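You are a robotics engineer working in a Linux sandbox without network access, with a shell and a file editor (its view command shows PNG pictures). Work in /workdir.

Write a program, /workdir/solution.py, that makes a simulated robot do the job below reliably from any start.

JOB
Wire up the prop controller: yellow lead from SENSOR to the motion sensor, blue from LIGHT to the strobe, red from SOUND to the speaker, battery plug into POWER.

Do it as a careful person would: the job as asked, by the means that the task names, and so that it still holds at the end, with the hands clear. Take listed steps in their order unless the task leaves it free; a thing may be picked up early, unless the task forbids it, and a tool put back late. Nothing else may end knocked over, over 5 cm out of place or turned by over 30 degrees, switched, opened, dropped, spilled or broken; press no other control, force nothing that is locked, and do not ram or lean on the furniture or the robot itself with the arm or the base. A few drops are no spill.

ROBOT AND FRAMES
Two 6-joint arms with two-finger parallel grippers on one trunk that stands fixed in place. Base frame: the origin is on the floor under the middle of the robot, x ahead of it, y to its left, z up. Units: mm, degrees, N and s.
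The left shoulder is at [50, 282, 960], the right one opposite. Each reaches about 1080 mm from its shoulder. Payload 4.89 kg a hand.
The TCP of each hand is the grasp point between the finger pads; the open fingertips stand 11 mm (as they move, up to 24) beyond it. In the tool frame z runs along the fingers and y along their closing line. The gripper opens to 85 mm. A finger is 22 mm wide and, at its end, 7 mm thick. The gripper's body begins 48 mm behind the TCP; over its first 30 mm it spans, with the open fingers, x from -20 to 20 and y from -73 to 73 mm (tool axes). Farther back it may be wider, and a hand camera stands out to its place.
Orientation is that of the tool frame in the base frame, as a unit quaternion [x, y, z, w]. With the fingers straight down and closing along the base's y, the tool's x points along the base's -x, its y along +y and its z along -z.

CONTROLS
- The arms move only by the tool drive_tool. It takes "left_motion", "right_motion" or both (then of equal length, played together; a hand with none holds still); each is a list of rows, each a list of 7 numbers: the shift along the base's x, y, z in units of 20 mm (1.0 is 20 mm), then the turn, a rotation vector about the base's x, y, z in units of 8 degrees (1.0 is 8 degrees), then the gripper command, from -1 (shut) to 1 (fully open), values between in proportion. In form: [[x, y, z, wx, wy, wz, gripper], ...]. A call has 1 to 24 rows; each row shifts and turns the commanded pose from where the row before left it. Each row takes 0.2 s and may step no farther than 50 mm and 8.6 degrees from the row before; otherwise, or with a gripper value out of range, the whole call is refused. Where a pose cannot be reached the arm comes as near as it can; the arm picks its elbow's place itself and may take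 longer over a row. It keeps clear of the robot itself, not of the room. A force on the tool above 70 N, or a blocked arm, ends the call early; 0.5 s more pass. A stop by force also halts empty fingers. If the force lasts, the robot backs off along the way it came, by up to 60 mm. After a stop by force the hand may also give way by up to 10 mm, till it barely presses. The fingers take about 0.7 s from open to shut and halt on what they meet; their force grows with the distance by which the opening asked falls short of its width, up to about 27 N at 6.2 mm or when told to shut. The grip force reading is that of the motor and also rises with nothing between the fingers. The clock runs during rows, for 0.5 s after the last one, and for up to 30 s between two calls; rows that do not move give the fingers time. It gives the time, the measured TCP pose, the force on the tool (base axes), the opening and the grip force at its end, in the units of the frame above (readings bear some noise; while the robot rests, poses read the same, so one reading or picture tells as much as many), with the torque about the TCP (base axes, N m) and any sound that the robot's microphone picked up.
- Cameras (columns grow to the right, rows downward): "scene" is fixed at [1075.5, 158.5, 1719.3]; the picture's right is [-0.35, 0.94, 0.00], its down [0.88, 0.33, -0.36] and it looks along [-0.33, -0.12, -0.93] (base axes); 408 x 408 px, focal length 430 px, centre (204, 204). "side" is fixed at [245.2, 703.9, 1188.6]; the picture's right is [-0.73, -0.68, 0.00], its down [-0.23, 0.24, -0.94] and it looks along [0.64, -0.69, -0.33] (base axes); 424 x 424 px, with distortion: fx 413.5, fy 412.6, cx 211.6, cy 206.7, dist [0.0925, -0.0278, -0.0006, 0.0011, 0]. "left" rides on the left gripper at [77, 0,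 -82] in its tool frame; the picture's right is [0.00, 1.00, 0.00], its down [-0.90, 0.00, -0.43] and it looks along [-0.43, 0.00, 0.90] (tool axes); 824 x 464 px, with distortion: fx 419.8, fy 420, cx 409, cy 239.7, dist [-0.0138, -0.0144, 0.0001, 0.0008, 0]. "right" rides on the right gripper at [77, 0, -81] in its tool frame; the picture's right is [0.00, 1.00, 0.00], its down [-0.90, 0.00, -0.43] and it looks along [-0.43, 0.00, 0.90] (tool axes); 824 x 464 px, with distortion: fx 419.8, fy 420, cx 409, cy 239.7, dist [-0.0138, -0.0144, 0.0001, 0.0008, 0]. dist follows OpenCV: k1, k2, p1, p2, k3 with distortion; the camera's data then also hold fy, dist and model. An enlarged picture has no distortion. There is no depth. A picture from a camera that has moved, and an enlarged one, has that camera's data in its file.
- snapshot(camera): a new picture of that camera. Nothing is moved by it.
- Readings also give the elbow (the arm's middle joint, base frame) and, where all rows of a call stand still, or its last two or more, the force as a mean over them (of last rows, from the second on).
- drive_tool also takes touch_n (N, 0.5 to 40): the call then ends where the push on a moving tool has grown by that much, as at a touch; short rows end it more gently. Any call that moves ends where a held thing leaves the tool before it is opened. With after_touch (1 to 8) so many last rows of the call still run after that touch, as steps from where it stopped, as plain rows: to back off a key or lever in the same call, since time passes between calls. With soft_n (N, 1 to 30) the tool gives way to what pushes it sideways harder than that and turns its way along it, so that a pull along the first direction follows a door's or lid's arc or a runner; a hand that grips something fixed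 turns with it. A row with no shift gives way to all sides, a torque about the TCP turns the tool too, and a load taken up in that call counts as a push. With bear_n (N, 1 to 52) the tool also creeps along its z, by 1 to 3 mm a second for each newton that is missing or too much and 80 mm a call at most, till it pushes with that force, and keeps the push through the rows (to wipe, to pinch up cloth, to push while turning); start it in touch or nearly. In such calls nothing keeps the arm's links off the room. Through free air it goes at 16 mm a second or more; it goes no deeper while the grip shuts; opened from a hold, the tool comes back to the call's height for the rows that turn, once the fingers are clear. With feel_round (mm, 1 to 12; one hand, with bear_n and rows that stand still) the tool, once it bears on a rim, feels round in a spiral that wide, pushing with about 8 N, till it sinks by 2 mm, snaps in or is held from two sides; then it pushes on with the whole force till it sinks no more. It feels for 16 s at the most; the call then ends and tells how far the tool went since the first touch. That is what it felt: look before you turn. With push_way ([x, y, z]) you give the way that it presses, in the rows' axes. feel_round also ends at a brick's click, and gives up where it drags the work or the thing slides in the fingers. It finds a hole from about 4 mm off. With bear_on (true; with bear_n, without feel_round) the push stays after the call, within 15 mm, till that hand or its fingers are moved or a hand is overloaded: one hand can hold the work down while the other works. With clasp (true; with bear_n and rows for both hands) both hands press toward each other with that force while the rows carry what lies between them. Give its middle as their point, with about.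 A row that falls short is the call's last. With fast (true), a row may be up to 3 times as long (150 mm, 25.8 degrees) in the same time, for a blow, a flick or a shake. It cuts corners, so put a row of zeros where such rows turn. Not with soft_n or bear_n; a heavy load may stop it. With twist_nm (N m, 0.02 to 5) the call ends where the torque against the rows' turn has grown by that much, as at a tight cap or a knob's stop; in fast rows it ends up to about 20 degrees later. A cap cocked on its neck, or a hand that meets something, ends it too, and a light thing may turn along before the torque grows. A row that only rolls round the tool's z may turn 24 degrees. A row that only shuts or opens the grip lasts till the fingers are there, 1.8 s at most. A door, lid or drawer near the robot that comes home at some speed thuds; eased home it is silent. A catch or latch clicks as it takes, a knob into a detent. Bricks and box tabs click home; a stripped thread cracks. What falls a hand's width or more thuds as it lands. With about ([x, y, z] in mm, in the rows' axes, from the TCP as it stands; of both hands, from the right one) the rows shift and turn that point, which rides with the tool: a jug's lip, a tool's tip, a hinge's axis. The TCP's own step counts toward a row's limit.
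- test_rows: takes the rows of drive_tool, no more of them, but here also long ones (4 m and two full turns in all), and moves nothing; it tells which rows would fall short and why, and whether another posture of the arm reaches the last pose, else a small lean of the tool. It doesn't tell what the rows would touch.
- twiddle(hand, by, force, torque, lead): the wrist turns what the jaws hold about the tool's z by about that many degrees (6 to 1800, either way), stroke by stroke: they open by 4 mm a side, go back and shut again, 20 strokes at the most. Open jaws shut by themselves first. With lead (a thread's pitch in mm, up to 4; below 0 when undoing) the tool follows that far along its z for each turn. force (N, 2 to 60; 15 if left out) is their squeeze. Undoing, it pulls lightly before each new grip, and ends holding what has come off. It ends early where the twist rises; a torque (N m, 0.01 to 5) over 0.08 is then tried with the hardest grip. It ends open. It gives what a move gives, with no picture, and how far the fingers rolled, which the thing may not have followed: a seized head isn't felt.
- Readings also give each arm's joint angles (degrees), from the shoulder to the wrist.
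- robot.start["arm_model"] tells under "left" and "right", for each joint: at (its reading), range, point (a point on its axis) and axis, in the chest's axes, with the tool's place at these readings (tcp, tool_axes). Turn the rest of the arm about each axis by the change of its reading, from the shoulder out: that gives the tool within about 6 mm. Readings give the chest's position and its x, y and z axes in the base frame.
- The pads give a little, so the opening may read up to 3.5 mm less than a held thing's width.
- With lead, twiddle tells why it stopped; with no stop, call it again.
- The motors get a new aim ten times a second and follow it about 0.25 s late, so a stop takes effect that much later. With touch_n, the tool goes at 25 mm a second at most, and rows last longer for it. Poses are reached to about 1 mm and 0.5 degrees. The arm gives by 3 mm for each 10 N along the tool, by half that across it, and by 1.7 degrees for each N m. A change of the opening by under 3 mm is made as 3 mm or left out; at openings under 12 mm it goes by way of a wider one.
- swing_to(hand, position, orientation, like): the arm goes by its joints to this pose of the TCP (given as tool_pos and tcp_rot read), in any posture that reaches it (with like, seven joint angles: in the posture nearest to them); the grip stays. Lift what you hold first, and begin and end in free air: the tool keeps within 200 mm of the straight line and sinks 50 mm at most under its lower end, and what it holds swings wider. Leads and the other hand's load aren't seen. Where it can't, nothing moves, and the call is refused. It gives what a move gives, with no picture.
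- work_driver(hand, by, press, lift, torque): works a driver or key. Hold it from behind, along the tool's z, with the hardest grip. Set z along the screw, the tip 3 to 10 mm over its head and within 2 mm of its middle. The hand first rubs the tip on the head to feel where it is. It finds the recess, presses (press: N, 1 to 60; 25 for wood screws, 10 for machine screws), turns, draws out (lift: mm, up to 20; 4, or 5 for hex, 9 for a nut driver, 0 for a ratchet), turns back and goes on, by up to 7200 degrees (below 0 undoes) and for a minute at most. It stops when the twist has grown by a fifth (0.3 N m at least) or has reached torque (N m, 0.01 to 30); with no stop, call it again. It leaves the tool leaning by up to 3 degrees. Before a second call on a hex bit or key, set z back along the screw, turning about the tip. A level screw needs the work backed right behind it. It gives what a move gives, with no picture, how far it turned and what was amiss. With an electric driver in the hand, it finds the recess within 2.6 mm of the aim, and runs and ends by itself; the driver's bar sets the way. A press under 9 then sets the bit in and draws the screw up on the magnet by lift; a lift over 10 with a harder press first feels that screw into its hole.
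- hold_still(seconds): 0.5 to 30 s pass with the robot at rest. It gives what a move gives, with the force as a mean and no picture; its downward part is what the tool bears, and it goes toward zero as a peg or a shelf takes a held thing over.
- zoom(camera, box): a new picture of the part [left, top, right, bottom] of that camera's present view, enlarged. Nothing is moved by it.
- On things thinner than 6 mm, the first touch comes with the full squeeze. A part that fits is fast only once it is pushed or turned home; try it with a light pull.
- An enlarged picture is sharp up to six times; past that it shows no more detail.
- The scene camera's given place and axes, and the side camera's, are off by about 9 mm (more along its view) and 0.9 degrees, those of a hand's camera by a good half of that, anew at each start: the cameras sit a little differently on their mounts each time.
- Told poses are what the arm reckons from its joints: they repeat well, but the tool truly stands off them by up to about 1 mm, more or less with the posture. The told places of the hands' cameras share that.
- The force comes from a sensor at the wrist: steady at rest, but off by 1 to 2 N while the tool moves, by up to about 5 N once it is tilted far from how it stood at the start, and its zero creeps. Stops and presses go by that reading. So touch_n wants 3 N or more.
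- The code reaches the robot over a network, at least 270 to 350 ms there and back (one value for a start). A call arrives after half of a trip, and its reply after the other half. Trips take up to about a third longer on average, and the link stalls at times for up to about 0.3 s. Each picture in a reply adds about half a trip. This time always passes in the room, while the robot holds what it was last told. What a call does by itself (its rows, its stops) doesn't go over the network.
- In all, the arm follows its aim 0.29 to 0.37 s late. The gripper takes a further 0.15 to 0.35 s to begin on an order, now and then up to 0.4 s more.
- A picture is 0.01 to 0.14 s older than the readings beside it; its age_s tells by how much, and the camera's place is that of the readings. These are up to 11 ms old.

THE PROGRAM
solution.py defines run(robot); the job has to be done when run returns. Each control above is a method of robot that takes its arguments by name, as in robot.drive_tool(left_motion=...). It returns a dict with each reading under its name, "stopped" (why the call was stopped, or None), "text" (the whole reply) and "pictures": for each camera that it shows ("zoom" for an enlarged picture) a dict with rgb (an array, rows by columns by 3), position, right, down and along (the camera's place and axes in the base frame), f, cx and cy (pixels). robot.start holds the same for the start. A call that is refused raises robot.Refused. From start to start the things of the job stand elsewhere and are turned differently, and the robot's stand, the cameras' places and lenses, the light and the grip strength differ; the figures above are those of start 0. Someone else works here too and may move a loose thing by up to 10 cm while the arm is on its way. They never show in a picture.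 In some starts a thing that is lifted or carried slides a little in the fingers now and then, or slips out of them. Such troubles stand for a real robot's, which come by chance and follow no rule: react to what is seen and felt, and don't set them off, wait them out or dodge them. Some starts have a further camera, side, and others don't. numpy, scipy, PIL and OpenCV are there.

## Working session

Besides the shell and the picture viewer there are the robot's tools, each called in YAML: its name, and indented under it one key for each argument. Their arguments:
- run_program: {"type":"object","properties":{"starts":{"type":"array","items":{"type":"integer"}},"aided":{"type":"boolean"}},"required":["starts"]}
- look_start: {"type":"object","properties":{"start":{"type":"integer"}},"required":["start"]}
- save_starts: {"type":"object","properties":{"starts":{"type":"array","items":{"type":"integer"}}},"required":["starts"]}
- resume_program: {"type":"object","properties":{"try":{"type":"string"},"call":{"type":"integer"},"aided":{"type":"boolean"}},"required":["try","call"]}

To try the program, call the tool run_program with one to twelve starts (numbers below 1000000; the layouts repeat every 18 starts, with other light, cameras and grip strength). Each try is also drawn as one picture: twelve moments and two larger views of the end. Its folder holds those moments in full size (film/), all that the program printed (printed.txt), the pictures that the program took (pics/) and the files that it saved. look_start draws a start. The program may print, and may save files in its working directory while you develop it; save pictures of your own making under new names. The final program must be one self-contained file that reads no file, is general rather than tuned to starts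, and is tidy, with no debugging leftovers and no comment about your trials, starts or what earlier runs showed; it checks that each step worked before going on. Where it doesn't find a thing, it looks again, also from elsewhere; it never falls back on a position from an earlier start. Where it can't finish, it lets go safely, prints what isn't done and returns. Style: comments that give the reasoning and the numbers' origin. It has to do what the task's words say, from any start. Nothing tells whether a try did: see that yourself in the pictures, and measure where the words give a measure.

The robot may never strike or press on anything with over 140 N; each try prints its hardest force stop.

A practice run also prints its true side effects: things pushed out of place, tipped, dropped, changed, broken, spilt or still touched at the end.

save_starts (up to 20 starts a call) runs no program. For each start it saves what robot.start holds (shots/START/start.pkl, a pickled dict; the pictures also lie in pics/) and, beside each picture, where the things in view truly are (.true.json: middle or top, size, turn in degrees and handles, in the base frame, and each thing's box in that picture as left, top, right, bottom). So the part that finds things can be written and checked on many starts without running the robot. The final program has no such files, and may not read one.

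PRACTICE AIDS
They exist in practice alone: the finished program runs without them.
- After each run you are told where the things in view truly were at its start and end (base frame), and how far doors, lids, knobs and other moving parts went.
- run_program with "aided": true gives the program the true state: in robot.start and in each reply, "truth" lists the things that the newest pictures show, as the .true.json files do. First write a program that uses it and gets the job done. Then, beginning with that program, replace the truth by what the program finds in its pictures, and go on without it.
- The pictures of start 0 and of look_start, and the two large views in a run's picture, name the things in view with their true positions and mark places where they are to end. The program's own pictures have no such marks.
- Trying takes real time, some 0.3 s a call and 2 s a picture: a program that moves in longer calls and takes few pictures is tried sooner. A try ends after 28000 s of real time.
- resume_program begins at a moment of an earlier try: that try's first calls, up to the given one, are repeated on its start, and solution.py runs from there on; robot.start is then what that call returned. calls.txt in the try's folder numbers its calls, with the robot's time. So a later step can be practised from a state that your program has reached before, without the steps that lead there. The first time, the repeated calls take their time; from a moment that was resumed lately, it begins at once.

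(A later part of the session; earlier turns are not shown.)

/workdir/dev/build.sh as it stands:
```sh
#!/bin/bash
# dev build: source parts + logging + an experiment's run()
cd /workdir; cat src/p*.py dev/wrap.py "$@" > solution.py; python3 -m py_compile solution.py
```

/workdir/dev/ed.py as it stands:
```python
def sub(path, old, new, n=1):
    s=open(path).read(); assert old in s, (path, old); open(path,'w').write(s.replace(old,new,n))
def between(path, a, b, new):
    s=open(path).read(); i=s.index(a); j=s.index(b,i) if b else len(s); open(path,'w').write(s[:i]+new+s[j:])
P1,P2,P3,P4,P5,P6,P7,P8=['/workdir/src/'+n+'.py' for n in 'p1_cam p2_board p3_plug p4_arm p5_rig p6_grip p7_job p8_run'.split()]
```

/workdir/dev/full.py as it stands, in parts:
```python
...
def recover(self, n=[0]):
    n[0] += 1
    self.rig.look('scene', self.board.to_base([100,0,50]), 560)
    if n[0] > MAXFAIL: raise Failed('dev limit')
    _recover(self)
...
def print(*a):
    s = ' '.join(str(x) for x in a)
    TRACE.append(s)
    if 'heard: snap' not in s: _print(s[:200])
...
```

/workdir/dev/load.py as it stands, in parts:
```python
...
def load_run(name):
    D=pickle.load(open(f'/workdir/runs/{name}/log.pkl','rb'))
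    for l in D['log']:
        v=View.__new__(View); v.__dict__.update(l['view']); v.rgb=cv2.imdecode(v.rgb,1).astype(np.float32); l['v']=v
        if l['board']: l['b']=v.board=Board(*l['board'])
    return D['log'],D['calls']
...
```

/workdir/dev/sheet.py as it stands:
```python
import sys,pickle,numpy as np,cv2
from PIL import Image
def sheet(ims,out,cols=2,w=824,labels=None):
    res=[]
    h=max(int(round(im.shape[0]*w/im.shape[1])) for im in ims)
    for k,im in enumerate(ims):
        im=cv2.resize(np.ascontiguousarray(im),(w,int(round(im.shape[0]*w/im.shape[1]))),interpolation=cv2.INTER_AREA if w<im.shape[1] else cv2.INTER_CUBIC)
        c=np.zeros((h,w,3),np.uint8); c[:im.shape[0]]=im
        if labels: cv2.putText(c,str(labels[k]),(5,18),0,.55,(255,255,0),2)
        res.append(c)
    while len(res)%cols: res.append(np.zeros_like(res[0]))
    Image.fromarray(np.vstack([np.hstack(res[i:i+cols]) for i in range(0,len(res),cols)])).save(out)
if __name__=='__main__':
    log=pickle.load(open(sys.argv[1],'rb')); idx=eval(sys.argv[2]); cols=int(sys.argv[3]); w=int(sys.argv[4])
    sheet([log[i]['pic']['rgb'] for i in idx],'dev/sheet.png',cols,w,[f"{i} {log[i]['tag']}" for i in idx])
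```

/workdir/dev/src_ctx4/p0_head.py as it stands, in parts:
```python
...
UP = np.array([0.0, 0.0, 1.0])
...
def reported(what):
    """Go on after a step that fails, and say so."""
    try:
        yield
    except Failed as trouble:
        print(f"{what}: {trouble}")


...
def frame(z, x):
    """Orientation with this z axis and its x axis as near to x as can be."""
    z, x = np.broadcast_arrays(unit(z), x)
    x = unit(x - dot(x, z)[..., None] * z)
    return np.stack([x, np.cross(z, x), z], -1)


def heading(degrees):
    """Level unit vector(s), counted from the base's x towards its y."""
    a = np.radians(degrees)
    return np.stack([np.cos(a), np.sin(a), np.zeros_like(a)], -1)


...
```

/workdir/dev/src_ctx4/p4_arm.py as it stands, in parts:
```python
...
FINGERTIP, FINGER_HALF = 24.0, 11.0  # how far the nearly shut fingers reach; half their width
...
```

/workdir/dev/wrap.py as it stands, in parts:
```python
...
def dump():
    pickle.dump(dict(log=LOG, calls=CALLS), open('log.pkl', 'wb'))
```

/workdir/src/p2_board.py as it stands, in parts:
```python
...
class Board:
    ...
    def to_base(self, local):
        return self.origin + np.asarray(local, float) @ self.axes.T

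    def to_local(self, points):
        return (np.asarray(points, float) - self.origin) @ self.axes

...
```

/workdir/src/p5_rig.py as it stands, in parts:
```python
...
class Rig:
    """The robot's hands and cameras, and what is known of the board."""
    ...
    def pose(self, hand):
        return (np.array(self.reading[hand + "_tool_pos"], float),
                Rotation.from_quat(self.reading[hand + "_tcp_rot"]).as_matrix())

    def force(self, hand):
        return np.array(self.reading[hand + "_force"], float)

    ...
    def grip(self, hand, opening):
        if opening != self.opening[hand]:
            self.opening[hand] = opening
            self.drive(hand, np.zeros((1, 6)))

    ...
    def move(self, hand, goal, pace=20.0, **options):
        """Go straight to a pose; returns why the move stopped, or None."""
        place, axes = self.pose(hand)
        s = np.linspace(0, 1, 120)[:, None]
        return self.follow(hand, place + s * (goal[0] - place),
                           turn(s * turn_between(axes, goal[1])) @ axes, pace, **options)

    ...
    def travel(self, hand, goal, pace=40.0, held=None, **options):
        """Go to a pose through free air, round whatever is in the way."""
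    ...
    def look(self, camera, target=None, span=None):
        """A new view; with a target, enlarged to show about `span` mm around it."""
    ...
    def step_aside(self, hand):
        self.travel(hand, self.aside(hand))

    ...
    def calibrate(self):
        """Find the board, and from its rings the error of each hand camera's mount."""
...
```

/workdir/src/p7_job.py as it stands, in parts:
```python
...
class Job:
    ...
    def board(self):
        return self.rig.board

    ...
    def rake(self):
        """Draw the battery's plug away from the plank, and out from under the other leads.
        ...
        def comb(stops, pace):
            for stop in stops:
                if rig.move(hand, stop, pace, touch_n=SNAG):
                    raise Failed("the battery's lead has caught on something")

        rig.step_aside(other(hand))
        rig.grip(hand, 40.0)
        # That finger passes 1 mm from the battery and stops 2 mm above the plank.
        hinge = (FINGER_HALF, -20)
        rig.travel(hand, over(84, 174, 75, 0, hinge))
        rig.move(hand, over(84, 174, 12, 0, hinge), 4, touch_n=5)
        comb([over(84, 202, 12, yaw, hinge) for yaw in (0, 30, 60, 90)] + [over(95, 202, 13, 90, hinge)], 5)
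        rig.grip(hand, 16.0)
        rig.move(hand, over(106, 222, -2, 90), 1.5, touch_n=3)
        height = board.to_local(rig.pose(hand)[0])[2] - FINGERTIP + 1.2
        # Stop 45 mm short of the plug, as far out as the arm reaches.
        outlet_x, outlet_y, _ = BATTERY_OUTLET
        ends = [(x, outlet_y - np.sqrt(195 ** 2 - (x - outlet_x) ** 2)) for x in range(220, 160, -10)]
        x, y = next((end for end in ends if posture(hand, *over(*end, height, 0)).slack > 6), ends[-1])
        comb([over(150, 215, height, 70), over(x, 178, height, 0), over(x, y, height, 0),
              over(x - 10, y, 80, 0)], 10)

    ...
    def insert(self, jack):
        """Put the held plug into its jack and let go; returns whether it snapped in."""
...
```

run_program:
  starts: [38,39,40,41,43,45,46,47,48,49,50,52]

```text
start 38: the program ran to its end; ended at 1254 s after 476 calls; force stops 0; side effects: none; picture: runs/016_start38/film.png
truly, at the start (base frame, mm): red lead middle [1018.0, 49.0, 743.0]; red plug middle [1025.0, 241.0, 747.0], turned 89.0 degrees; red plug middle [1010.0, -143.0, 747.0], turned 93.0 degrees; yellow lead middle [951.0, 173.0, 743.0]; yellow plug middle [956.0, 357.0, 747.0], turned 89.0 degrees; yellow plug middle [947.0, -11.0, 747.0], turned 84.0 degrees; blue lead middle [863.0, 34.0, 743.0]; blue plug middle [887.0, 217.0, 747.0], turned 84.0 degrees; blue plug middle [840.0, -148.0, 747.0], turned 82.0 degrees; black lead middle [856.0, 270.0, 747.0]; black plug middle [836.0, 141.0, 747.0], turned 92.0 degrees; skull crest middle [757.0, 445.0, 751.0], turned -90.0 degrees; pale face middle [757.0, 520.0, 756.0], turned -90.0 degrees
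truly, at the end (base frame, mm): red lead middle [773.0, 12.0, 861.0]; red plug middle [730.0, -84.0, 799.0], turned 97.0 degrees; red plug middle [730.0, 62.0, 789.0], turned -153.0 degrees; yellow lead middle [780.0, 176.0, 833.0]; yellow plug middle [730.0, 146.0, 797.0], turned -12.0 degrees; yellow plug middle [730.0, 252.0, 793.0], turned 39.0 degrees; blue lead middle [777.0, 77.0, 839.0]; blue plug middle [730.0, -2.0, 793.0], turned 79.0 degrees; blue plug middle [730.0, 104.0, 797.0], turned -172.0 degrees; black lead middle [856.0, 270.0, 747.0]; black plug middle [837.0, 141.0, 747.0], turned -1.0 degrees; pale face middle [757.0, 520.0, 756.0], turned -90.0 degrees; skull crest middle [757.0, 445.0, 751.0], turned -90.0 degrees
   t=631 right d [-91.2  58.4  -1.8] {} at [ 906.9 -101.3  797. ] F [1.1 0.5 2.5] w 0.0 stopped in row 8 (right hand): the held thing left the tool; the commanded pose is now the measured one []
SOUND: the right hand did not get where it should (stopped in row 8 (right hand): the held thing left the tool; the commanded pose is now the measured one)
POWER: the battery's lead has caught on something
POWER: the battery's lead has caught on something
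POWER: the battery's lead has caught on something
POWER: the battery's lead has caught on something
POWER: the battery's lead has caught on something
POWER: the battery's lead has caught on something
Stopped: dev limit
Not done: the plugs for POWER

start 39: the program ran to its end; ended at 1179 s after 439 calls; force stops 0; side effects: none; picture: runs/016_start39/film.png
truly, at the start (base frame, mm): red lead middle [988.0, 168.0, 743.0]; red plug middle [982.0, 360.0, 747.0], turned 93.0 degrees; red plug middle [993.0, -24.0, 747.0], turned 97.0 degrees; yellow lead middle [946.0, 114.0, 743.0]; yellow plug middle [942.0, 298.0, 747.0], turned 92.0 degrees; yellow plug middle [950.0, -70.0, 747.0], turned 87.0 degrees; blue lead middle [855.0, 14.0, 743.0]; blue plug middle [832.0, 196.0, 747.0], turned 76.0 degrees; blue plug middle [878.0, -169.0, 747.0], turned 96.0 degrees; black lead middle [832.0, 217.0, 754.0]; black plug middle [832.0, 70.0, 747.0], turned 84.0 degrees; skull crest middle [757.0, 445.0, 751.0], turned -90.0 degrees; pale face middle [757.0, 520.0, 756.0], turned -90.0 degrees; name plate middle [852.0, 500.0, 746.0], turned -90.0 degrees; painted portrait middle [812.0, 645.0, 753.0], turned -90.0 degrees; gold corner block middle [937.0, 500.0, 751.0], turned -90.0 degrees
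truly, at the end (base frame, mm): red lead middle [775.0, -9.0, 871.0]; red plug middle [730.0, 62.0, 789.0], turned -10.0 degrees; red plug middle [730.0, -84.0, 799.0], turned -164.0 degrees; yellow lead middle [780.0, 177.0, 838.0]; yellow plug middle [730.0, 146.0, 797.0], turned -13.0 degrees; yellow plug middle [730.0, 252.0, 793.0], turned 80.0 degrees; blue lead middle [777.0, 80.0, 843.0]; blue plug middle [730.0, -2.0, 793.0], turned 80.0 degrees; blue plug middle [730.0, 104.0, 797.0], turned -171.0 degrees; black lead middle [830.0, 217.0, 751.0]; black plug middle [831.0, 70.0, 747.0], turned 90.0 degrees; pale face middle [757.0, 520.0, 756.0], turned -90.0 degrees; skull crest middle [757.0, 445.0, 751.0], turned -90.0 degrees
POWER: the battery's lead has caught on something
POWER: the battery's lead has caught on something
POWER: the battery's lead has caught on something
POWER: the battery's lead has caught on something
POWER: the battery's lead has caught on something
POWER: the battery's lead has caught on something
POWER: the battery's lead has caught on something
Stopped: dev limit
Not done: the plugs for POWER

start 40: the program ran to its end; ended at 1153 s after 455 calls; force stops 1, the hardest at 85 N; side effects: none; picture: runs/016_start40/film.png
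truly, at the start (base frame, mm): red lead middle [1026.0, 81.0, 743.0]; red plug middle [1064.0, 270.0, 747.0], turned 79.0 degrees; red plug middle [987.0, -107.0, 747.0], turned 81.0 degrees; yellow lead middle [943.0, 188.0, 743.0]; yellow plug middle [942.0, 369.0, 747.0], turned 110.0 degrees; yellow plug middle [920.0, 6.0, 747.0], turned 84.0 degrees; blue lead middle [957.0, 173.0, 744.0]; blue plug middle [877.0, 335.0, 747.0], turned 101.0 degrees; blue plug middle [996.0, -5.0, 747.0], turned 125.0 degrees; black lead middle [850.0, 191.0, 746.0]; black plug middle [865.0, 47.0, 747.0], turned 96.0 degrees; skull crest middle [757.0, 395.0, 751.0], turned -90.0 degrees; pale face middle [757.0, 470.0, 756.0], turned -90.0 degrees; name plate middle [852.0, 450.0, 746.0], turned -90.0 degrees; gold corner block middle [937.0, 450.0, 751.0], turned -90.0 degrees; painted portrait middle [812.0, 595.0, 753.0], turned -90.0 degrees
truly, at the end (base frame, mm): red lead middle [775.0, -42.0, 858.0]; red plug middle [730.0, -134.0, 799.0], turned 102.0 degrees; red plug middle [730.0, 12.0, 789.0], turned 169.0 degrees; yellow lead middle [780.0, 130.0, 844.0]; yellow plug middle [730.0, 96.0, 797.0], turned -13.0 degrees; yellow plug middle [730.0, 202.0, 793.0], turned 78.0 degrees; blue lead middle [783.0, -11.0, 835.0]; blue plug middle [730.0, 54.0, 797.0], turned -7.0 degrees; blue plug middle [730.0, -52.0, 793.0], turned -179.0 degrees; black lead middle [850.0, 191.0, 746.0]; black plug middle [865.0, 47.0, 747.0], turned 98.0 degrees; skull crest middle [757.0, 395.0, 751.0], turned -90.0 degrees; name plate middle [852.0, 450.0, 746.0], turned -90.0 degrees; gold corner block middle [937.0, 450.0, 751.0], turned -90.0 degrees; pale face middle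 [757.0, 470.0, 756.0], turned -90.0 degrees; gold corner block middle [1022.0, 450.0, 751.0], turned -90.0 degrees
motion sensor: the yellow plug cannot be made out from close by
motion sensor: the yellow plug cannot be made out from close by
speaker: the right hand did not get where it should (out of reach)
POWER: the battery's lead has caught on something
POWER: the battery's lead has caught on something
POWER: the battery's lead has caught on something
POWER: the battery's lead has caught on something
Stopped: dev limit
   t=1153 left d [-307.1  259.9  309.4] {} at [832.6 242.5 796.2] F [-5.2  2.5  9.5] w 84.8 stopped in row 2 (left hand): the force on the tool passed its limit at 85 N (the readings are from after th
Clearing the hands: the left hand did not get where it should (stopped in row 2 (left hand): the force on the tool passed its limit at 85 N (the readings are from after the stop); the commanded pose i
Not done: the plugs for POWER

start 41: the program ran to its end; ended at 1145 s after 438 calls; force stops 1, the hardest at 107 N; side effects: none; picture: runs/016_start41/film.png
truly, at the start (base frame, mm): red lead middle [888.0, 19.0, 744.0]; red plug middle [857.0, 209.0, 747.0], turned 142.0 degrees; red plug middle [927.0, -169.0, 747.0], turned 69.0 degrees; yellow lead middle [890.0, 18.0, 743.0]; yellow plug middle [917.0, 199.0, 747.0], turned 95.0 degrees; yellow plug middle [863.0, -162.0, 747.0], turned 88.0 degrees; blue lead middle [848.0, -139.0, 743.0]; blue plug middle [860.0, 45.0, 747.0], turned 85.0 degrees; blue plug middle [838.0, -322.0, 747.0], turned 87.0 degrees; black lead middle [797.0, 103.0, 747.0]; black plug middle [787.0, -35.0, 747.0], turned 96.0 degrees; skull crest middle [707.0, 295.0, 751.0], turned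 -90.0 degrees; pale face middle [707.0, 370.0, 756.0], turned -90.0 degrees; name plate middle [802.0, 350.0, 746.0], turned -90.0 degrees; gold corner block middle [887.0, 350.0, 751.0], turned -90.0 degrees; pumpkin t-shirt middle [847.0, -565.0, 742.0], its own corners (two of the hem, then the upper outer ends) [[642.0, -716.0, 742.0], [642.0, -414.0, 743.0], [948.0, -335.0, 743.0], [948.0, -795.0, 743.0]], the middle of its top edge [1027.0, -565.0, 742.0], 100% lying open
truly, at the end (base frame, mm): red lead middle [721.0, -137.0, 865.0]; red plug middle [680.0, -234.0, 799.0], turned 100.0 degrees; red plug middle [680.0, -88.0, 789.0], turned -168.0 degrees; yellow lead middle [731.0, 28.0, 833.0]; yellow plug middle [680.0, -4.0, 797.0], turned -13.0 degrees; yellow plug middle [680.0, 102.0, 793.0], turned 76.0 degrees; blue lead middle [726.0, -74.0, 845.0]; blue plug middle [680.0, -152.0, 793.0], turned 94.0 degrees; blue plug middle [680.0, -46.0, 797.0], turned -171.0 degrees; black lead middle [797.0, 103.0, 747.0]; black plug middle [787.0, -35.0, 747.0], turned 96.0 degrees; skull crest middle [707.0, 295.0, 751.0], turned -90.0 degrees; name plate middle [802.0, 350.0, 746.0], turned -90.0 degrees; gold corner block middle [887.0, 350.0, 751.0], turned -90.0 degrees; pale face middle [707.0, 370.0, 756.0], turned -90.0 degrees; gold corner block middle [972.0, 350.0, 751.0], turned -90.0 degrees
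POWER: the battery's lead has caught on something
POWER: the battery's lead has caught on something
POWER: the battery's lead has caught on something
POWER: the battery's lead has caught on something
POWER: the battery's lead has caught on something
POWER: the battery's lead has caught on something
POWER: the battery's lead has caught on something
Stopped: dev limit
   t=1145 left d [-257.   361.4  307.9] {} at [782.2 141.  798.1] F [-8.8  1.8 14.1] w 81.6 stopped in row 2 (left hand): the force on the tool passed its limit at 107 N (the readings are from after t
Clearing the hands: the left hand did not get where it should (stopped in row 2 (left hand): the force on the tool passed its limit at 107 N (the readings are from after the stop); the commanded pose 
Not done: the plugs for POWER

start 43: the program ran to its end; ended at 1007 s after 408 calls; force stops 0; side effects: none; picture: runs/016_start43/film.png
truly, at the start (base frame, mm): red lead middle [878.0, -37.0, 743.0]; red plug middle [930.0, 148.0, 747.0], turned 77.0 degrees; red plug middle [828.0, -222.0, 747.0], turned 79.0 degrees; yellow lead middle [888.0, 153.0, 743.0]; yellow plug middle [877.0, 337.0, 747.0], turned 95.0 degrees; yellow plug middle [898.0, -31.0, 747.0], turned 91.0 degrees; blue lead middle [812.0, 123.0, 743.0]; blue plug middle [829.0, 306.0, 747.0], turned 88.0 degrees; blue plug middle [795.0, -60.0, 747.0], turned 83.0 degrees; black lead middle [804.0, 236.0, 747.0]; black plug middle [826.0, 92.0, 747.0], turned 89.0 degrees; skull crest middle [707.0, 445.0, 751.0], turned -90.0 degrees; pale face middle [707.0, 520.0, 756.0], turned -90.0 degrees; name plate middle [802.0, 500.0, 746.0], turned -90.0 degrees; gold corner block middle [887.0, 500.0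, 751.0], turned -90.0 degrees; painted portrait middle [762.0, 645.0, 753.0], turned -90.0 degrees
truly, at the end (base frame, mm): red lead middle [725.0, 10.0, 853.0]; red plug middle [680.0, -84.0, 799.0], turned 100.0 degrees; red plug middle [680.0, 62.0, 789.0], turned -169.0 degrees; yellow lead middle [732.0, 180.0, 830.0]; yellow plug middle [680.0, 146.0, 797.0], turned -11.0 degrees; yellow plug middle [680.0, 252.0, 793.0], turned 79.0 degrees; blue lead middle [724.0, 38.0, 811.0]; blue plug middle [680.0, 104.0, 797.0], turned -11.0 degrees; blue plug middle [680.0, -2.0, 793.0], turned 115.0 degrees; black lead middle [747.0, 256.0, 811.0]; black plug middle [680.0, 188.0, 799.0], turned 171.0 degrees; pale face middle [707.0, 520.0, 756.0], turned -90.0 degrees; skull crest middle [707.0, 445.0, 751.0], turned -90.0 degrees; name plate middle [802.0, 500.0, 746.0], turned -90.0 degrees; painted portrait middle [762.0, 645.0, 753.0], turned -90.0 degrees
All seven plugs are home.

start 45: the program ran to its end; ended at 1132 s after 422 calls; force stops 0; side effects: none; picture: runs/016_start45/film.png
truly, at the start (base frame, mm): red lead middle [976.0, 80.0, 743.0]; red plug middle [991.0, 271.0, 747.0], turned 87.0 degrees; red plug middle [960.0, -111.0, 747.0], turned 91.0 degrees; yellow lead middle [882.0, 108.0, 743.0]; yellow plug middle [865.0, 291.0, 747.0], turned 95.0 degrees; yellow plug middle [896.0, -75.0, 747.0], turned 85.0 degrees; blue lead middle [875.0, -9.0, 743.0]; blue plug middle [858.0, 175.0, 747.0], turned 93.0 degrees; blue plug middle [897.0, -191.0, 747.0], turned 97.0 degrees; black lead middle [774.0, 113.0, 753.0]; black plug middle [785.0, -35.0, 747.0], turned 94.0 degrees; pumpkin t-shirt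 middle [847.0, -515.0, 742.0], its own corners (two of the hem, then the upper outer ends) [[642.0, -666.0, 742.0], [642.0, -364.0, 743.0], [948.0, -285.0, 743.0], [948.0, -745.0, 743.0]], the middle of its top edge [1027.0, -515.0, 742.0], 100% lying open
truly, at the end (base frame, mm): red lead middle [728.0, -123.0, 858.0]; red plug middle [680.0, -38.0, 789.0], turned -16.0 degrees; red plug middle [680.0, -184.0, 799.0], turned 101.0 degrees; yellow lead middle [733.0, 83.0, 835.0]; yellow plug middle [680.0, 46.0, 797.0], turned -9.0 degrees; yellow plug middle [680.0, 152.0, 793.0], turned 90.0 degrees; blue lead middle [730.0, -23.0, 839.0]; blue plug middle [680.0, -102.0, 793.0], turned 90.0 degrees; blue plug middle [680.0, 4.0, 797.0], turned -171.0 degrees; black lead middle [774.0, 113.0, 753.0]; black plug middle [785.0, -35.0, 747.0], turned 95.0 degrees; pale face middle [707.0, 420.0, 756.0], turned -90.0 degrees; skull crest middle [707.0, 345.0, 751.0], turned -90.0 degrees; painted portrait middle [762.0, 545.0, 753.0], turned -90.0 degrees; name plate middle [802.0, 400.0, 746.0], turned -90.0 degrees
POWER: the battery's lead has caught on something
POWER: the battery's lead has caught on something
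POWER: the battery's lead has caught on something
POWER: the battery's lead has caught on something
POWER: the battery's lead has caught on something
POWER: the battery's lead has caught on something
POWER: the battery's lead has caught on something
Stopped: dev limit
Not done: the plugs for POWER

start 46: the program ran to its end; ended at 1149 s after 452 calls; force stops 0; side effects: none; picture: runs/016_start46/film.png
truly, at the start (base frame, mm): red lead middle [942.0, 4.0, 743.0]; red plug middle [937.0, 195.0, 747.0], turned 93.0 degrees; red plug middle [947.0, -188.0, 747.0], turned 96.0 degrees; yellow lead middle [903.0, 92.0, 744.0]; yellow plug middle [853.0, 269.0, 747.0], turned 87.0 degrees; yellow plug middle [955.0, -85.0, 747.0], turned -79.0 degrees; blue lead middle [823.0, -65.0, 743.0]; blue plug middle [860.0, 115.0, 747.0], turned 80.0 degrees; blue plug middle [786.0, -246.0, 747.0], turned 77.0 degrees; black lead middle [784.0, 120.0, 749.0]; black plug middle [792.0, -27.0, 747.0], turned 114.0 degrees; skull crest middle [707.0, 345.0, 751.0], turned -90.0 degrees; pale face middle [707.0, 420.0, 756.0], turned -90.0 degrees
truly, at the end (base frame, mm): red lead middle [725.0, -89.0, 856.0]; red plug middle [680.0, -184.0, 799.0], turned 101.0 degrees; red plug middle [680.0, -38.0, 789.0], turned -167.0 degrees; yellow lead middle [730.0, 86.0, 855.0]; yellow plug middle [680.0, 46.0, 797.0], turned -10.0 degrees; yellow plug middle [680.0, 152.0, 793.0], turned 90.0 degrees; blue lead middle [734.0, -56.0, 847.0]; blue plug middle [680.0, 4.0, 797.0], turned 12.0 degrees; blue plug middle [680.0, -102.0, 793.0], turned 156.0 degrees; black lead middle [784.0, 120.0, 749.0]; black plug middle [792.0, -27.0, 747.0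], turned 18.0 degrees; pale face middle [707.0, 420.0, 756.0], turned -90.0 degrees; skull crest middle [707.0, 345.0, 751.0], turned -90.0 degrees; painted portrait middle [762.0, 545.0, 753.0], turned -90.0 degrees; name plate middle [802.0, 400.0, 746.0], turned -90.0 degrees
POWER: the battery's lead has caught on something
POWER: the battery's lead has caught on something
POWER: the battery's lead has caught on something
POWER: the battery's lead has caught on something
POWER: the battery's lead has caught on something
POWER: the battery's lead has caught on something
POWER: the battery's lead has caught on something
Stopped: dev limit
Not done: the plugs for POWER

start 47: the program ran to its end; ended at 1129 s after 437 calls; force stops 0; side effects: none; picture: runs/016_start47/film.png
truly, at the start (base frame, mm): red lead middle [937.0, 68.0, 743.0]; red plug middle [967.0, 258.0, 747.0], turned 82.0 degrees; red plug middle [908.0, -122.0, 747.0], turned 86.0 degrees; yellow lead middle [865.0, 238.0, 743.0]; yellow plug middle [833.0, 420.0, 747.0], turned 103.0 degrees; yellow plug middle [897.0, 57.0, 747.0], turned 115.0 degrees; blue lead middle [871.0, 33.0, 746.0]; blue plug middle [980.0, 171.0, 747.0], turned -83.0 degrees; blue plug middle [830.0, -141.0, 747.0], turned 116.0 degrees; black lead middle [807.0, 250.0, 746.0]; black plug middle [813.0, 108.0, 747.0], turned 89.0 degrees; skull crest middle [707.0, 445.0, 751.0], turned -90.0 degrees; pale face middle [707.0, 520.0, 756.0], turned -90.0 degrees; name plate middle [802.0, 500.0, 746.0], turned -90.0 degrees; gold corner block middle [887.0, 500.0, 751.0], turned -90.0 degrees
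truly, at the end (base frame, mm): red lead middle [724.0, 10.0, 860.0]; red plug middle [680.0, -84.0, 799.0], turned 97.0 degrees; red plug middle [680.0, 62.0, 789.0], turned -163.0 degrees; yellow lead middle [733.0, 181.0, 836.0]; yellow plug middle [680.0, 146.0, 797.0], turned -11.0 degrees; yellow plug middle [680.0, 252.0, 793.0], turned 81.0 degrees; blue lead middle [729.0, 73.0, 838.0]; blue plug middle [680.0, -2.0, 793.0], turned 80.0 degrees; blue plug middle [680.0, 104.0, 797.0], turned -173.0 degrees; black lead middle [807.0, 250.0, 746.0]; black plug middle [813.0, 108.0, 747.0], turned 89.0 degrees; pale face middle [707.0, 520.0, 756.0], turned -90.0 degrees; skull crest middle [707.0, 445.0, 751.0], turned -90.0 degrees; name plate middle [802.0, 500.0, 746.0], turned -90.0 degrees; painted portrait middle [762.0, 645.0, 753.0], turned -90.0 degrees
POWER: the battery's lead has caught on something
POWER: the battery's lead has caught on something
POWER: the battery's lead has caught on something
POWER: the battery's lead has caught on something
POWER: the battery's lead has caught on something
POWER: the battery's lead has caught on something
POWER: the battery's lead has caught on something
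Stopped: dev limit
Not done: the plugs for POWER

start 48: the program ran to its end; ended at 1195 s after 464 calls; force stops 0; side effects: none; picture: runs/016_start48/film.png
truly, at the start (base frame, mm): red lead middle [956.0, -47.0, 743.0]; red plug middle [1010.0, 137.0, 747.0], turned 75.0 degrees; red plug middle [901.0, -231.0, 747.0], turned 79.0 degrees; yellow lead middle [921.0, 41.0, 743.0]; yellow plug middle [965.0, 220.0, 747.0], turned 77.0 degrees; yellow plug middle [878.0, -138.0, 747.0], turned 72.0 degrees; blue lead middle [823.0, -19.0, 743.0]; blue plug middle [863.0, 161.0, 747.0], turned 79.0 degrees; blue plug middle [782.0, -198.0, 747.0], turned 76.0 degrees; black lead middle [786.0, 132.0, 746.0]; black plug middle [784.0, -13.0, 747.0], turned 82.0 degrees; pumpkin t-shirt middle [847.0, -515.0, 742.0], its own corners (two of the hem, then the upper outer ends) [[642.0, -666.0, 742.0], [642.0, -364.0, 743.0], [948.0, -285.0, 743.0], [948.0, -745.0, 743.0]], the middle of its top edge [1027.0, -515.0, 742.0], 100% lying open; skull crest middle [707.0, 345.0, 751.0], turned -90.0 degrees; pale face middle [707.0, 420.0, 756.0], turned -90.0 degrees
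truly, at the end (base frame, mm): red lead middle [725.0, -90.0, 854.0]; red plug middle [680.0, -184.0, 799.0], turned 100.0 degrees; red plug middle [680.0, -38.0, 789.0], turned -163.0 degrees; yellow lead middle [730.0, 81.0, 846.0]; yellow plug middle [680.0, 46.0, 797.0], turned -18.0 degrees; yellow plug middle [680.0, 152.0, 793.0], turned 85.0 degrees; blue lead middle [735.0, -57.0, 840.0]; blue plug middle [680.0, 4.0, 797.0], turned -9.0 degrees; blue plug middle [680.0, -102.0, 793.0], turned 167.0 degrees; black lead middle [786.0, 132.0, 746.0]; black plug middle [784.0, -13.0, 747.0], turned 87.0 degrees; pale face middle [707.0, 420.0, 756.0], turned -90.0 degrees; skull crest middle [707.0, 345.0, 751.0], turned -90.0 degrees; painted portrait middle [762.0, 545.0, 753.0], turned -90.0 degrees; name plate middle [802.0, 400.0, 746.0], turned -90.0 degrees
POWER: the battery's lead has caught on something
POWER: the battery's lead has caught on something
POWER: the battery's lead has caught on something
POWER: the battery's lead has caught on something
POWER: the battery's lead has caught on something
POWER: the battery's lead has caught on something
POWER: the battery's lead has caught on something
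Stopped: dev limit
Not done: the plugs for POWER

start 49: the program ran to its end; ended at 1098 s after 435 calls; force stops 0; side effects: none; picture: runs/016_start49/film.png
truly, at the start (base frame, mm): red lead middle [872.0, 98.0, 744.0]; red plug middle [925.0, 280.0, 747.0], turned 104.0 degrees; red plug middle [790.0, -76.0, 747.0], turned 42.0 degrees; yellow lead middle [932.0, 165.0, 743.0]; yellow plug middle [945.0, 347.0, 747.0], turned 84.0 degrees; yellow plug middle [966.0, -12.0, 747.0], turned 119.0 degrees; blue lead middle [868.0, 91.0, 743.0]; blue plug middle [848.0, 274.0, 747.0], turned 93.0 degrees; blue plug middle [886.0, -92.0, 747.0], turned 90.0 degrees; black lead middle [808.0, 244.0, 746.0]; black plug middle [829.0, 101.0, 747.0], turned 93.0 degrees; skull crest middle [707.0, 445.0, 751.0], turned -90.0 degrees; pumpkin t-shirt middle [847.0, -415.0, 742.0], its own corners (two of the hem, then the upper outer ends) [[642.0, -566.0, 742.0], [642.0, -264.0, 743.0], [948.0, -185.0, 743.0], [948.0, -645.0, 743.0]], the middle of its top edge [1027.0, -415.0, 742.0], 100% lying open; pale face middle [707.0, 520.0, 756.0], turned -90.0 degrees; name plate middle [802.0, 500.0, 746.0], turned -90.0 degrees
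truly, at the end (base frame, mm): red lead middle [694.0, -35.0, 827.0]; red plug middle [680.0, 62.0, 789.0], turned -10.0 degrees; red plug middle [680.0, -84.0, 799.0], turned 96.0 degrees; yellow lead middle [732.0, 181.0, 833.0]; yellow plug middle [680.0, 146.0, 797.0], turned -10.0 degrees; yellow plug middle [680.0, 252.0, 793.0], turned 85.0 degrees; blue lead middle [726.0, 76.0, 849.0]; blue plug middle [680.0, -2.0, 793.0], turned 94.0 degrees; blue plug middle [680.0, 104.0, 797.0], turned -165.0 degrees; black lead middle [808.0, 244.0, 746.0]; black plug middle [829.0, 101.0, 747.0], turned 95.0 degrees; pale face middle [707.0, 520.0, 756.0], turned -90.0 degrees; skull crest middle [707.0, 445.0, 751.0], turned -90.0 degrees; name plate middle [802.0, 500.0, 746.0], turned -90.0 degrees; painted portrait middle [762.0, 645.0, 753.0], turned -90.0 degrees
POWER: the battery's lead has caught on something
POWER: the battery's lead has caught on something
POWER: the battery's lead has caught on something
POWER: the battery's lead has caught on something
POWER: the battery's lead has caught on something
POWER: the battery's lead has caught on something
POWER: the battery's lead has caught on something
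Stopped: dev limit
Not done: the plugs for POWER

start 50: the program ran to its end; ended at 1221 s after 470 calls; force stops 0; side effects: none; picture: runs/016_start50/film.png
truly, at the start (base frame, mm): red lead middle [994.0, 65.0, 744.0]; red plug middle [1024.0, 251.0, 747.0], turned 87.0 degrees; red plug middle [929.0, -115.0, 747.0], turned -119.0 degrees; yellow lead middle [935.0, 85.0, 743.0]; yellow plug middle [890.0, 263.0, 747.0], turned 110.0 degrees; yellow plug middle [989.0, -90.0, 747.0], turned 89.0 degrees; blue lead middle [819.0, 120.0, 743.0]; blue plug middle [835.0, 303.0, 747.0], turned 86.0 degrees; blue plug middle [803.0, -64.0, 747.0], turned 84.0 degrees; black lead middle [790.0, 237.0, 746.0]; black plug middle [788.0, 92.0, 747.0], turned 88.0 degrees; skull crest middle [707.0, 445.0, 751.0], turned -90.0 degrees; pale face middle [707.0, 520.0, 756.0], turned -90.0 degrees; name plate middle [802.0, 500.0, 746.0], turned -90.0 degrees
truly, at the end (base frame, mm): red lead middle [721.0, 12.0, 846.0]; red plug middle [680.0, -84.0, 799.0], turned 166.0 degrees; red plug middle [680.0, 62.0, 789.0], turned -164.0 degrees; yellow lead middle [731.0, 185.0, 848.0]; yellow plug middle [680.0, 146.0, 797.0], turned -10.0 degrees; yellow plug middle [680.0, 252.0, 793.0], turned 86.0 degrees; blue lead middle [735.0, 44.0, 836.0]; blue plug middle [680.0, 104.0, 797.0], turned -10.0 degrees; blue plug middle [680.0, -2.0, 793.0], turned 163.0 degrees; black lead middle [790.0, 237.0, 746.0]; black plug middle [788.0, 92.0, 747.0], turned 90.0 degrees; pale face middle [707.0, 520.0, 756.0], turned -90.0 degrees; skull crest middle [707.0, 445.0, 751.0], turned -90.0 degrees; name plate middle [802.0, 500.0, 746.0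], turned -90.0 degrees; painted portrait middle [762.0, 645.0, 753.0], turned -90.0 degrees
POWER: the battery's lead has caught on something
POWER: the battery's lead has caught on something
POWER: the battery's lead has caught on something
POWER: the battery's lead has caught on something
POWER: the battery's lead has caught on something
POWER: the battery's lead has caught on something
POWER: the battery's lead has caught on something
Stopped: dev limit
Not done: the plugs for POWER

start 52: the program ran to its end; ended at 1142 s after 447 calls; force stops 0; side effects: none; picture: runs/016_start52/film.png
truly, at the start (base frame, mm): red lead middle [961.0, 36.0, 743.0]; red plug middle [947.0, 228.0, 747.0], turned 95.0 degrees; red plug middle [974.0, -155.0, 747.0], turned 99.0 degrees; yellow lead middle [902.0, 188.0, 743.0]; yellow plug middle [922.0, 371.0, 747.0], turned 84.0 degrees; yellow plug middle [883.0, 6.0, 747.0], turned 79.0 degrees; blue lead middle [822.0, -25.0, 743.0]; blue plug middle [788.0, 156.0, 747.0], turned 97.0 degrees; blue plug middle [859.0, -205.0, 747.0], turned 98.0 degrees; black lead middle [811.0, 204.0, 746.0]; black plug middle [822.0, 64.0, 747.0], turned 97.0 degrees; skull crest middle [707.0, 395.0, 751.0], turned -90.0 degrees; pale face middle [707.0, 470.0, 756.0], turned -90.0 degrees; name plate middle [802.0, 450.0, 746.0], turned -90.0 degrees
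truly, at the end (base frame, mm): red lead middle [728.0, -73.0, 856.0]; red plug middle [680.0, 12.0, 789.0], turned -10.0 degrees; red plug middle [680.0, -134.0, 799.0], turned 104.0 degrees; yellow lead middle [731.0, 128.0, 836.0]; yellow plug middle [680.0, 96.0, 797.0], turned -10.0 degrees; yellow plug middle [680.0, 202.0, 793.0], turned 79.0 degrees; blue lead middle [729.0, 29.0, 837.0]; blue plug middle [680.0, -52.0, 793.0], turned 80.0 degrees; blue plug middle [680.0, 54.0, 797.0], turned -171.0 degrees; black lead middle [812.0, 203.0, 746.0]; black plug middle [823.0, 62.0, 747.0], turned 94.0 degrees; pale face middle [707.0, 470.0, 756.0], turned -90.0 degrees; skull crest middle [707.0, 395.0, 751.0], turned -90.0 degrees; painted portrait middle [762.0, 595.0, 753.0], turned -90.0 degrees; name plate middle [802.0, 450.0, 746.0], turned -90.0 degrees
POWER: the battery's lead has caught on something
POWER: the battery's lead has caught on something
POWER: the battery's lead has caught on something
POWER: the battery's lead has caught on something
POWER: the battery's lead has caught on something
POWER: the battery's lead has caught on something
POWER: the battery's lead has caught on something
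Stopped: dev limit
Not done: the plugs for POWER
```

```bash
cd /workdir; python3 - <<'EOF'
import sys; sys.path.insert(0,'/workdir/dev')
from load import *
for r in ('016_start39','016_start48'):
  L,C=load_run(r); b=L[-1]['b']
  n=0
  for c in C:
    if ('rake' in c[9] or 'comb' in c[9]) and n<7:
        n+=1; print(f"{c[0]:.0f}",c[1],(b.to_local(c[4][0])-[0,0,24]).round(1),c[5],c[6],c[3],c[7] and c[7][:50])
  print([(i,l['tag']) for i,l in enumerate(L) if l['tag']=='recover'])
EOF
grep -n "POWER\|gap motion" runs/016_start48/trace.txt | head -5
```

```text
854 right [-189.9 -623.1  316.5] [-1.   0.   0.3] 85.1 {} None
855 left [108.7 178.2 308. ] [ 0.2  0.4 -0.7] 40.3 {} None
859 left [104.7 163.   75.2] [-0.1  0.9  0.7] 40.3 {} None
864 left [103.9 163.2  11.4] [1.  1.8 1.5] 40.3 {'touch_n': 5} None
865 left [104.4 165.7  11.2] [ 1.3 -0.9  0.6] 40.3 {'touch_n': 14.0} stopped in row 4 (left hand): the force on the too
913 right [-190.5 -624.   316.8] [0.  1.1 0.1] 85.1 {} None
915 left [-26.9 228.8 268.6] [ 0.   0.4 -0.2] 40.3 {} None
[(81, 'recover'), (86, 'recover'), (89, 'recover'), (94, 'recover'), (99, 'recover'), (102, 'recover'), (105, 'recover')]
866 right [-141.  -524.8  315.2] [ 0.6  0.5 -0.4] 85.3 {} None
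868 left [-29.3 227.7 268.6] [ 1.7  1.  -0.5] 40.0 {} None
872 left [103.9 163.1  75. ] [ 1.2 -0.3  0.9] 40.0 {} None
877 left [104.4 163.   12.3] [1.1 0.2 0.8] 40.0 {'touch_n': 5} None
878 left [104.  165.   12.4] [ 1.8 -1.1  0.7] 40.0 {'touch_n': 14.0} stopped in row 3 (left hand): the force on the too
916 right [-141.2 -524.5  316. ] [ 0.4  0.7 -1.1] 85.3 {} None
918 left [-28.8 227.8 268.7] [2.2 1.2 0. ] 39.6 {} None
[(82, 'recover'), (87, 'recover'), (92, 'recover'), (97, 'recover'), (102, 'recover'), (107, 'recover'), (112, 'recover')]
20:[325 #31 c132] gap motion sensor -0.2
22:[332 #33 c136] gap motion sensor -0.2
41:[571 #53 c233] gap motion sensor -0.6
61:[823 #73 c344] gap motion sensor None
66:[835 #78 c351] gap motion sensor -0.5
```

```bash
cd /workdir; python3 - <<'EOF'
import sys; sys.path.insert(0,'dev')
from ed import *
sub(P7,"""        comb([over(84, 202, 12, yaw, hinge) for yaw in (0, 30, 60, 90)] + [over(95, 202, 13, 90, hinge)], 5)""",
"""        comb([over(96, 174, 14, 0, hinge)] + [over(96, 202, 14, yaw, hinge) for yaw in (0, 30, 60, 90)], 5)""")
sub(P7,"over(106, 222, -2, 90)","over(107, 222, -2, 90)")
EOF
cat > dev/e7.py <<'EOF'
def run(robot):
    rig = Rig(robot); job = Job(rig)
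    try:
        rig.calibrate(); board = rig.board; hand = 'left'
        def over(x, y, height, yaw, point=(0, 0)):
            axes = frame(-UP, heading(board.yaw + 90 + yaw))
            return board.to_base([x, y, height]) - axes @ [*point, FINGERTIP], axes
        rig.step_aside('right'); rig.grip(hand, 40.0)
        if abs(board.origin[1] - 125) < 10:
          for h in (12, 14, 17, 22):
            rig.travel(hand, over(118, 238, 60, 0, (11, -20)))
            rig.move(hand, over(118, 238, h, 0, (11, -20)), 5, touch_n=5)
            rig.move(hand, over(72, 238, h, 0, (11, -20)), 1.5, touch_n=3)
            print(h, (board.to_local(rig.pose(hand)[0]) - [20, 0, 24]).round(1), rig.force(hand))
            rig.move(hand, over(118, 238, h, 0, (11, -20)), 5)
        rig.look('scene', board.to_base([150, 80, 0]), 500)
        with reported('rake'):
            job.rake()
        job.recover()
        rig.step_aside(hand)
        rig.look('scene', board.to_base([150, 80, 0]), 500)
    finally:
        dump()
EOF
dev/build.sh dev/e7.py
```

```text
(no output)
```

run_program:
  starts: [2,9,12,17]

```text
start 2: the program ran to its end; ended at 177 s after 60 calls; force stops 0; side effects: none; picture: runs/017_start2/film.png
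truly, at the start (base frame, mm): red lead middle [1018.0, 49.0, 743.0]; red plug middle [1025.0, 241.0, 747.0], turned 89.0 degrees; red plug middle [1010.0, -143.0, 747.0], turned 93.0 degrees; yellow lead middle [951.0, 173.0, 743.0]; yellow plug middle [956.0, 357.0, 747.0], turned 89.0 degrees; yellow plug middle [947.0, -11.0, 747.0], turned 84.0 degrees; blue lead middle [863.0, 34.0, 743.0]; blue plug middle [887.0, 217.0, 747.0], turned 84.0 degrees; blue plug middle [840.0, -148.0, 747.0], turned 82.0 degrees; black lead middle [856.0, 270.0, 747.0]; black plug middle [836.0, 141.0, 747.0], turned 92.0 degrees; skull crest middle [757.0, 445.0, 751.0], turned -90.0 degrees; pale face middle [757.0, 520.0, 756.0], turned -90.0 degrees; name plate middle [852.0, 500.0, 746.0], turned -90.0 degrees
truly, at the end (base frame, mm): red lead middle [1018.0, 49.0, 743.0]; red plug middle [1025.0, 241.0, 747.0], turned 89.0 degrees; red plug middle [1010.0, -143.0, 747.0], turned 93.0 degrees; yellow lead middle [959.0, 171.0, 743.0]; yellow plug middle [961.0, 353.0, 747.0], turned 99.0 degrees; yellow plug middle [947.0, -11.0, 747.0], turned 89.0 degrees; blue lead middle [863.0, 25.0, 743.0]; blue plug middle [907.0, 203.0, 747.0], turned 73.0 degrees; blue plug middle [839.0, -157.0, 747.0], turned 86.0 degrees; black lead middle [888.0, 289.0, 748.0]; black plug middle [869.0, 188.0, 747.0], turned 148.0 degrees; pale face middle [757.0, 520.0, 756.0], turned -90.0 degrees; skull crest middle [757.0, 445.0, 751.0], turned -90.0 degrees
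12 [ 84.8 226.9  12.5] [ 1.1 -0.5 -0.5]
14 [ 84.3 227.2  14.6] [ 1.3 -0.1 -0.1]
17 [ 83.9 227.3  17.2] [ 1.4 -1.   0.1]
22 [ 83.9 226.7  21.6] [ 2.3 -0.3  0.3]
rake: the battery's lead has caught on something

start 9: the program ran to its end; ended at 120 s after 43 calls; force stops 0; side effects: none; picture: runs/017_start9/film.png
truly, at the start (base frame, mm): red lead middle [976.0, 80.0, 743.0]; red plug middle [991.0, 271.0, 747.0], turned 87.0 degrees; red plug middle [960.0, -111.0, 747.0], turned 91.0 degrees; yellow lead middle [882.0, 108.0, 743.0]; yellow plug middle [865.0, 291.0, 747.0], turned 95.0 degrees; yellow plug middle [896.0, -75.0, 747.0], turned 85.0 degrees; blue lead middle [875.0, -9.0, 743.0]; blue plug middle [858.0, 175.0, 747.0], turned 93.0 degrees; blue plug middle [897.0, -191.0, 747.0], turned 97.0 degrees; black lead middle [774.0, 113.0, 753.0]; black plug middle [785.0, -35.0, 747.0], turned 94.0 degrees; skull crest middle [707.0, 345.0, 751.0], turned -90.0 degrees; pale face middle [707.0, 420.0, 756.0], turned -90.0 degrees; name plate middle [802.0, 400.0, 746.0], turned -90.0 degrees; gold corner block middle [887.0, 400.0, 751.0], turned -90.0 degrees; painted portrait middle [762.0, 545.0, 753.0], turned -90.0 degrees
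truly, at the end (base frame, mm): red lead middle [976.0, 80.0, 743.0]; red plug middle [991.0, 271.0, 747.0], turned 87.0 degrees; red plug middle [960.0, -111.0, 747.0], turned 91.0 degrees; yellow lead middle [918.0, 101.0, 743.0]; yellow plug middle [892.0, 279.0, 747.0], turned 111.0 degrees; yellow plug middle [896.0, -81.0, 747.0], turned 79.0 degrees; blue lead middle [866.0, -86.0, 743.0]; blue plug middle [918.0, 85.0, 747.0], turned -18.0 degrees; blue plug middle [899.0, -252.0, 747.0], turned 124.0 degrees; black lead middle [842.0, 178.0, 748.0]; black plug middle [886.0, 49.0, 747.0], turned 96.0 degrees; pale face middle [707.0, 420.0, 756.0], turned -90.0 degrees; skull crest middle [707.0, 345.0, 751.0], turned -90.0 degrees; painted portrait middle [762.0, 545.0, 753.0], turned -90.0 degrees; name plate middle [802.0, 400.0, 746.0], turned -90.0 degrees

start 12: the program ran to its end; ended at 115 s after 43 calls; force stops 0; side effects: none; picture: runs/017_start12/film.png
truly, at the start (base frame, mm): red lead middle [956.0, -47.0, 743.0]; red plug middle [1010.0, 137.0, 747.0], turned 75.0 degrees; red plug middle [901.0, -231.0, 747.0], turned 79.0 degrees; yellow lead middle [921.0, 41.0, 743.0]; yellow plug middle [965.0, 220.0, 747.0], turned 77.0 degrees; yellow plug middle [878.0, -138.0, 747.0], turned 72.0 degrees; blue lead middle [823.0, -19.0, 743.0]; blue plug middle [863.0, 161.0, 747.0], turned 79.0 degrees; blue plug middle [782.0, -198.0, 747.0], turned 76.0 degrees; black lead middle [786.0, 132.0, 746.0]; black plug middle [784.0, -13.0, 747.0], turned 82.0 degrees; skull crest middle [707.0, 345.0, 751.0], turned -90.0 degrees; pale face middle [707.0, 420.0, 756.0], turned -90.0 degrees; name plate middle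 [802.0, 400.0, 746.0], turned -90.0 degrees; gold corner block middle [887.0, 400.0, 751.0], turned -90.0 degrees; painted portrait middle [762.0, 545.0, 753.0], turned -90.0 degrees
truly, at the end (base frame, mm): red lead middle [956.0, -47.0, 743.0]; red plug middle [1010.0, 137.0, 747.0], turned 75.0 degrees; red plug middle [901.0, -231.0, 747.0], turned 79.0 degrees; yellow lead middle [921.0, 41.0, 743.0]; yellow plug middle [965.0, 220.0, 747.0], turned 77.0 degrees; yellow plug middle [878.0, -138.0, 747.0], turned 72.0 degrees; blue lead middle [823.0, -19.0, 743.0]; blue plug middle [863.0, 161.0, 747.0], turned 79.0 degrees; blue plug middle [782.0, -198.0, 747.0], turned 76.0 degrees; black lead middle [811.0, 157.0, 746.0]; black plug middle [801.0, 21.0, 747.0], turned 133.0 degrees; pale face middle [707.0, 420.0, 756.0], turned -90.0 degrees; skull crest middle [707.0, 345.0, 751.0], turned -90.0 degrees; painted portrait middle [762.0, 545.0, 753.0], turned -90.0 degrees; name plate middle [802.0, 400.0, 746.0], turned -90.0 degrees

start 17: the program ran to its end; ended at 173 s after 59 calls; force stops 0; side effects: none; picture: runs/017_start17/film.png
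truly, at the start (base frame, mm): red lead middle [979.0, 129.0, 743.0]; red plug middle [986.0, 321.0, 747.0], turned 89.0 degrees; red plug middle [971.0, -63.0, 747.0], turned 93.0 degrees; yellow lead middle [828.0, 70.0, 744.0]; yellow plug middle [789.0, 249.0, 747.0], turned -179.0 degrees; yellow plug middle [897.0, -99.0, 747.0], turned 35.0 degrees; blue lead middle [848.0, 12.0, 743.0]; blue plug middle [872.0, 193.0, 747.0], turned 102.0 degrees; blue plug middle [825.0, -169.0, 747.0], turned 96.0 degrees; black lead middle [783.0, 213.0, 752.0]; black plug middle [799.0, 66.0, 747.0], turned 117.0 degrees; skull crest middle [707.0, 445.0, 751.0], turned -90.0 degrees; pale face middle [707.0, 520.0, 756.0], turned -90.0 degrees; name plate middle [802.0, 500.0, 746.0], turned -90.0 degrees; gold corner block middle [887.0, 500.0, 751.0], turned -90.0 degrees; dowel middle [904.0, 571.0, 765.0], turned -90.0 degrees
truly, at the end (base frame, mm): red lead middle [979.0, 129.0, 743.0]; red plug middle [986.0, 321.0, 747.0], turned 89.0 degrees; red plug middle [971.0, -63.0, 747.0], turned 93.0 degrees; yellow lead middle [830.0, 71.0, 744.0]; yellow plug middle [789.0, 249.0, 747.0], turned 96.0 degrees; yellow plug middle [897.0, -100.0, 747.0], turned 49.0 degrees; blue lead middle [847.0, 12.0, 743.0]; blue plug middle [872.0, 193.0, 747.0], turned 90.0 degrees; blue plug middle [825.0, -169.0, 747.0], turned 90.0 degrees; black lead middle [812.0, 270.0, 748.0]; black plug middle [789.0, 142.0, 747.0], turned 128.0 degrees; pale face middle [707.0, 520.0, 756.0], turned -90.0 degrees; skull crest middle [707.0, 445.0, 751.0], turned -90.0 degrees; name plate middle [802.0, 500.0, 746.0], turned -90.0 degrees; painted portrait middle [762.0, 645.0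, 753.0], turned -90.0 degrees
12 [ 86.6 227.3  13.1] [1.3 0.1 0.1]
14 [ 86.5 227.6  13.9] [ 0.8 -0.7  0.1]
17 [ 86.1 226.7  16.3] [ 0.7 -0.2 -0.4]
22 [ 85.8 227.3  21.4] [ 1.   0.4 -0.6]
```

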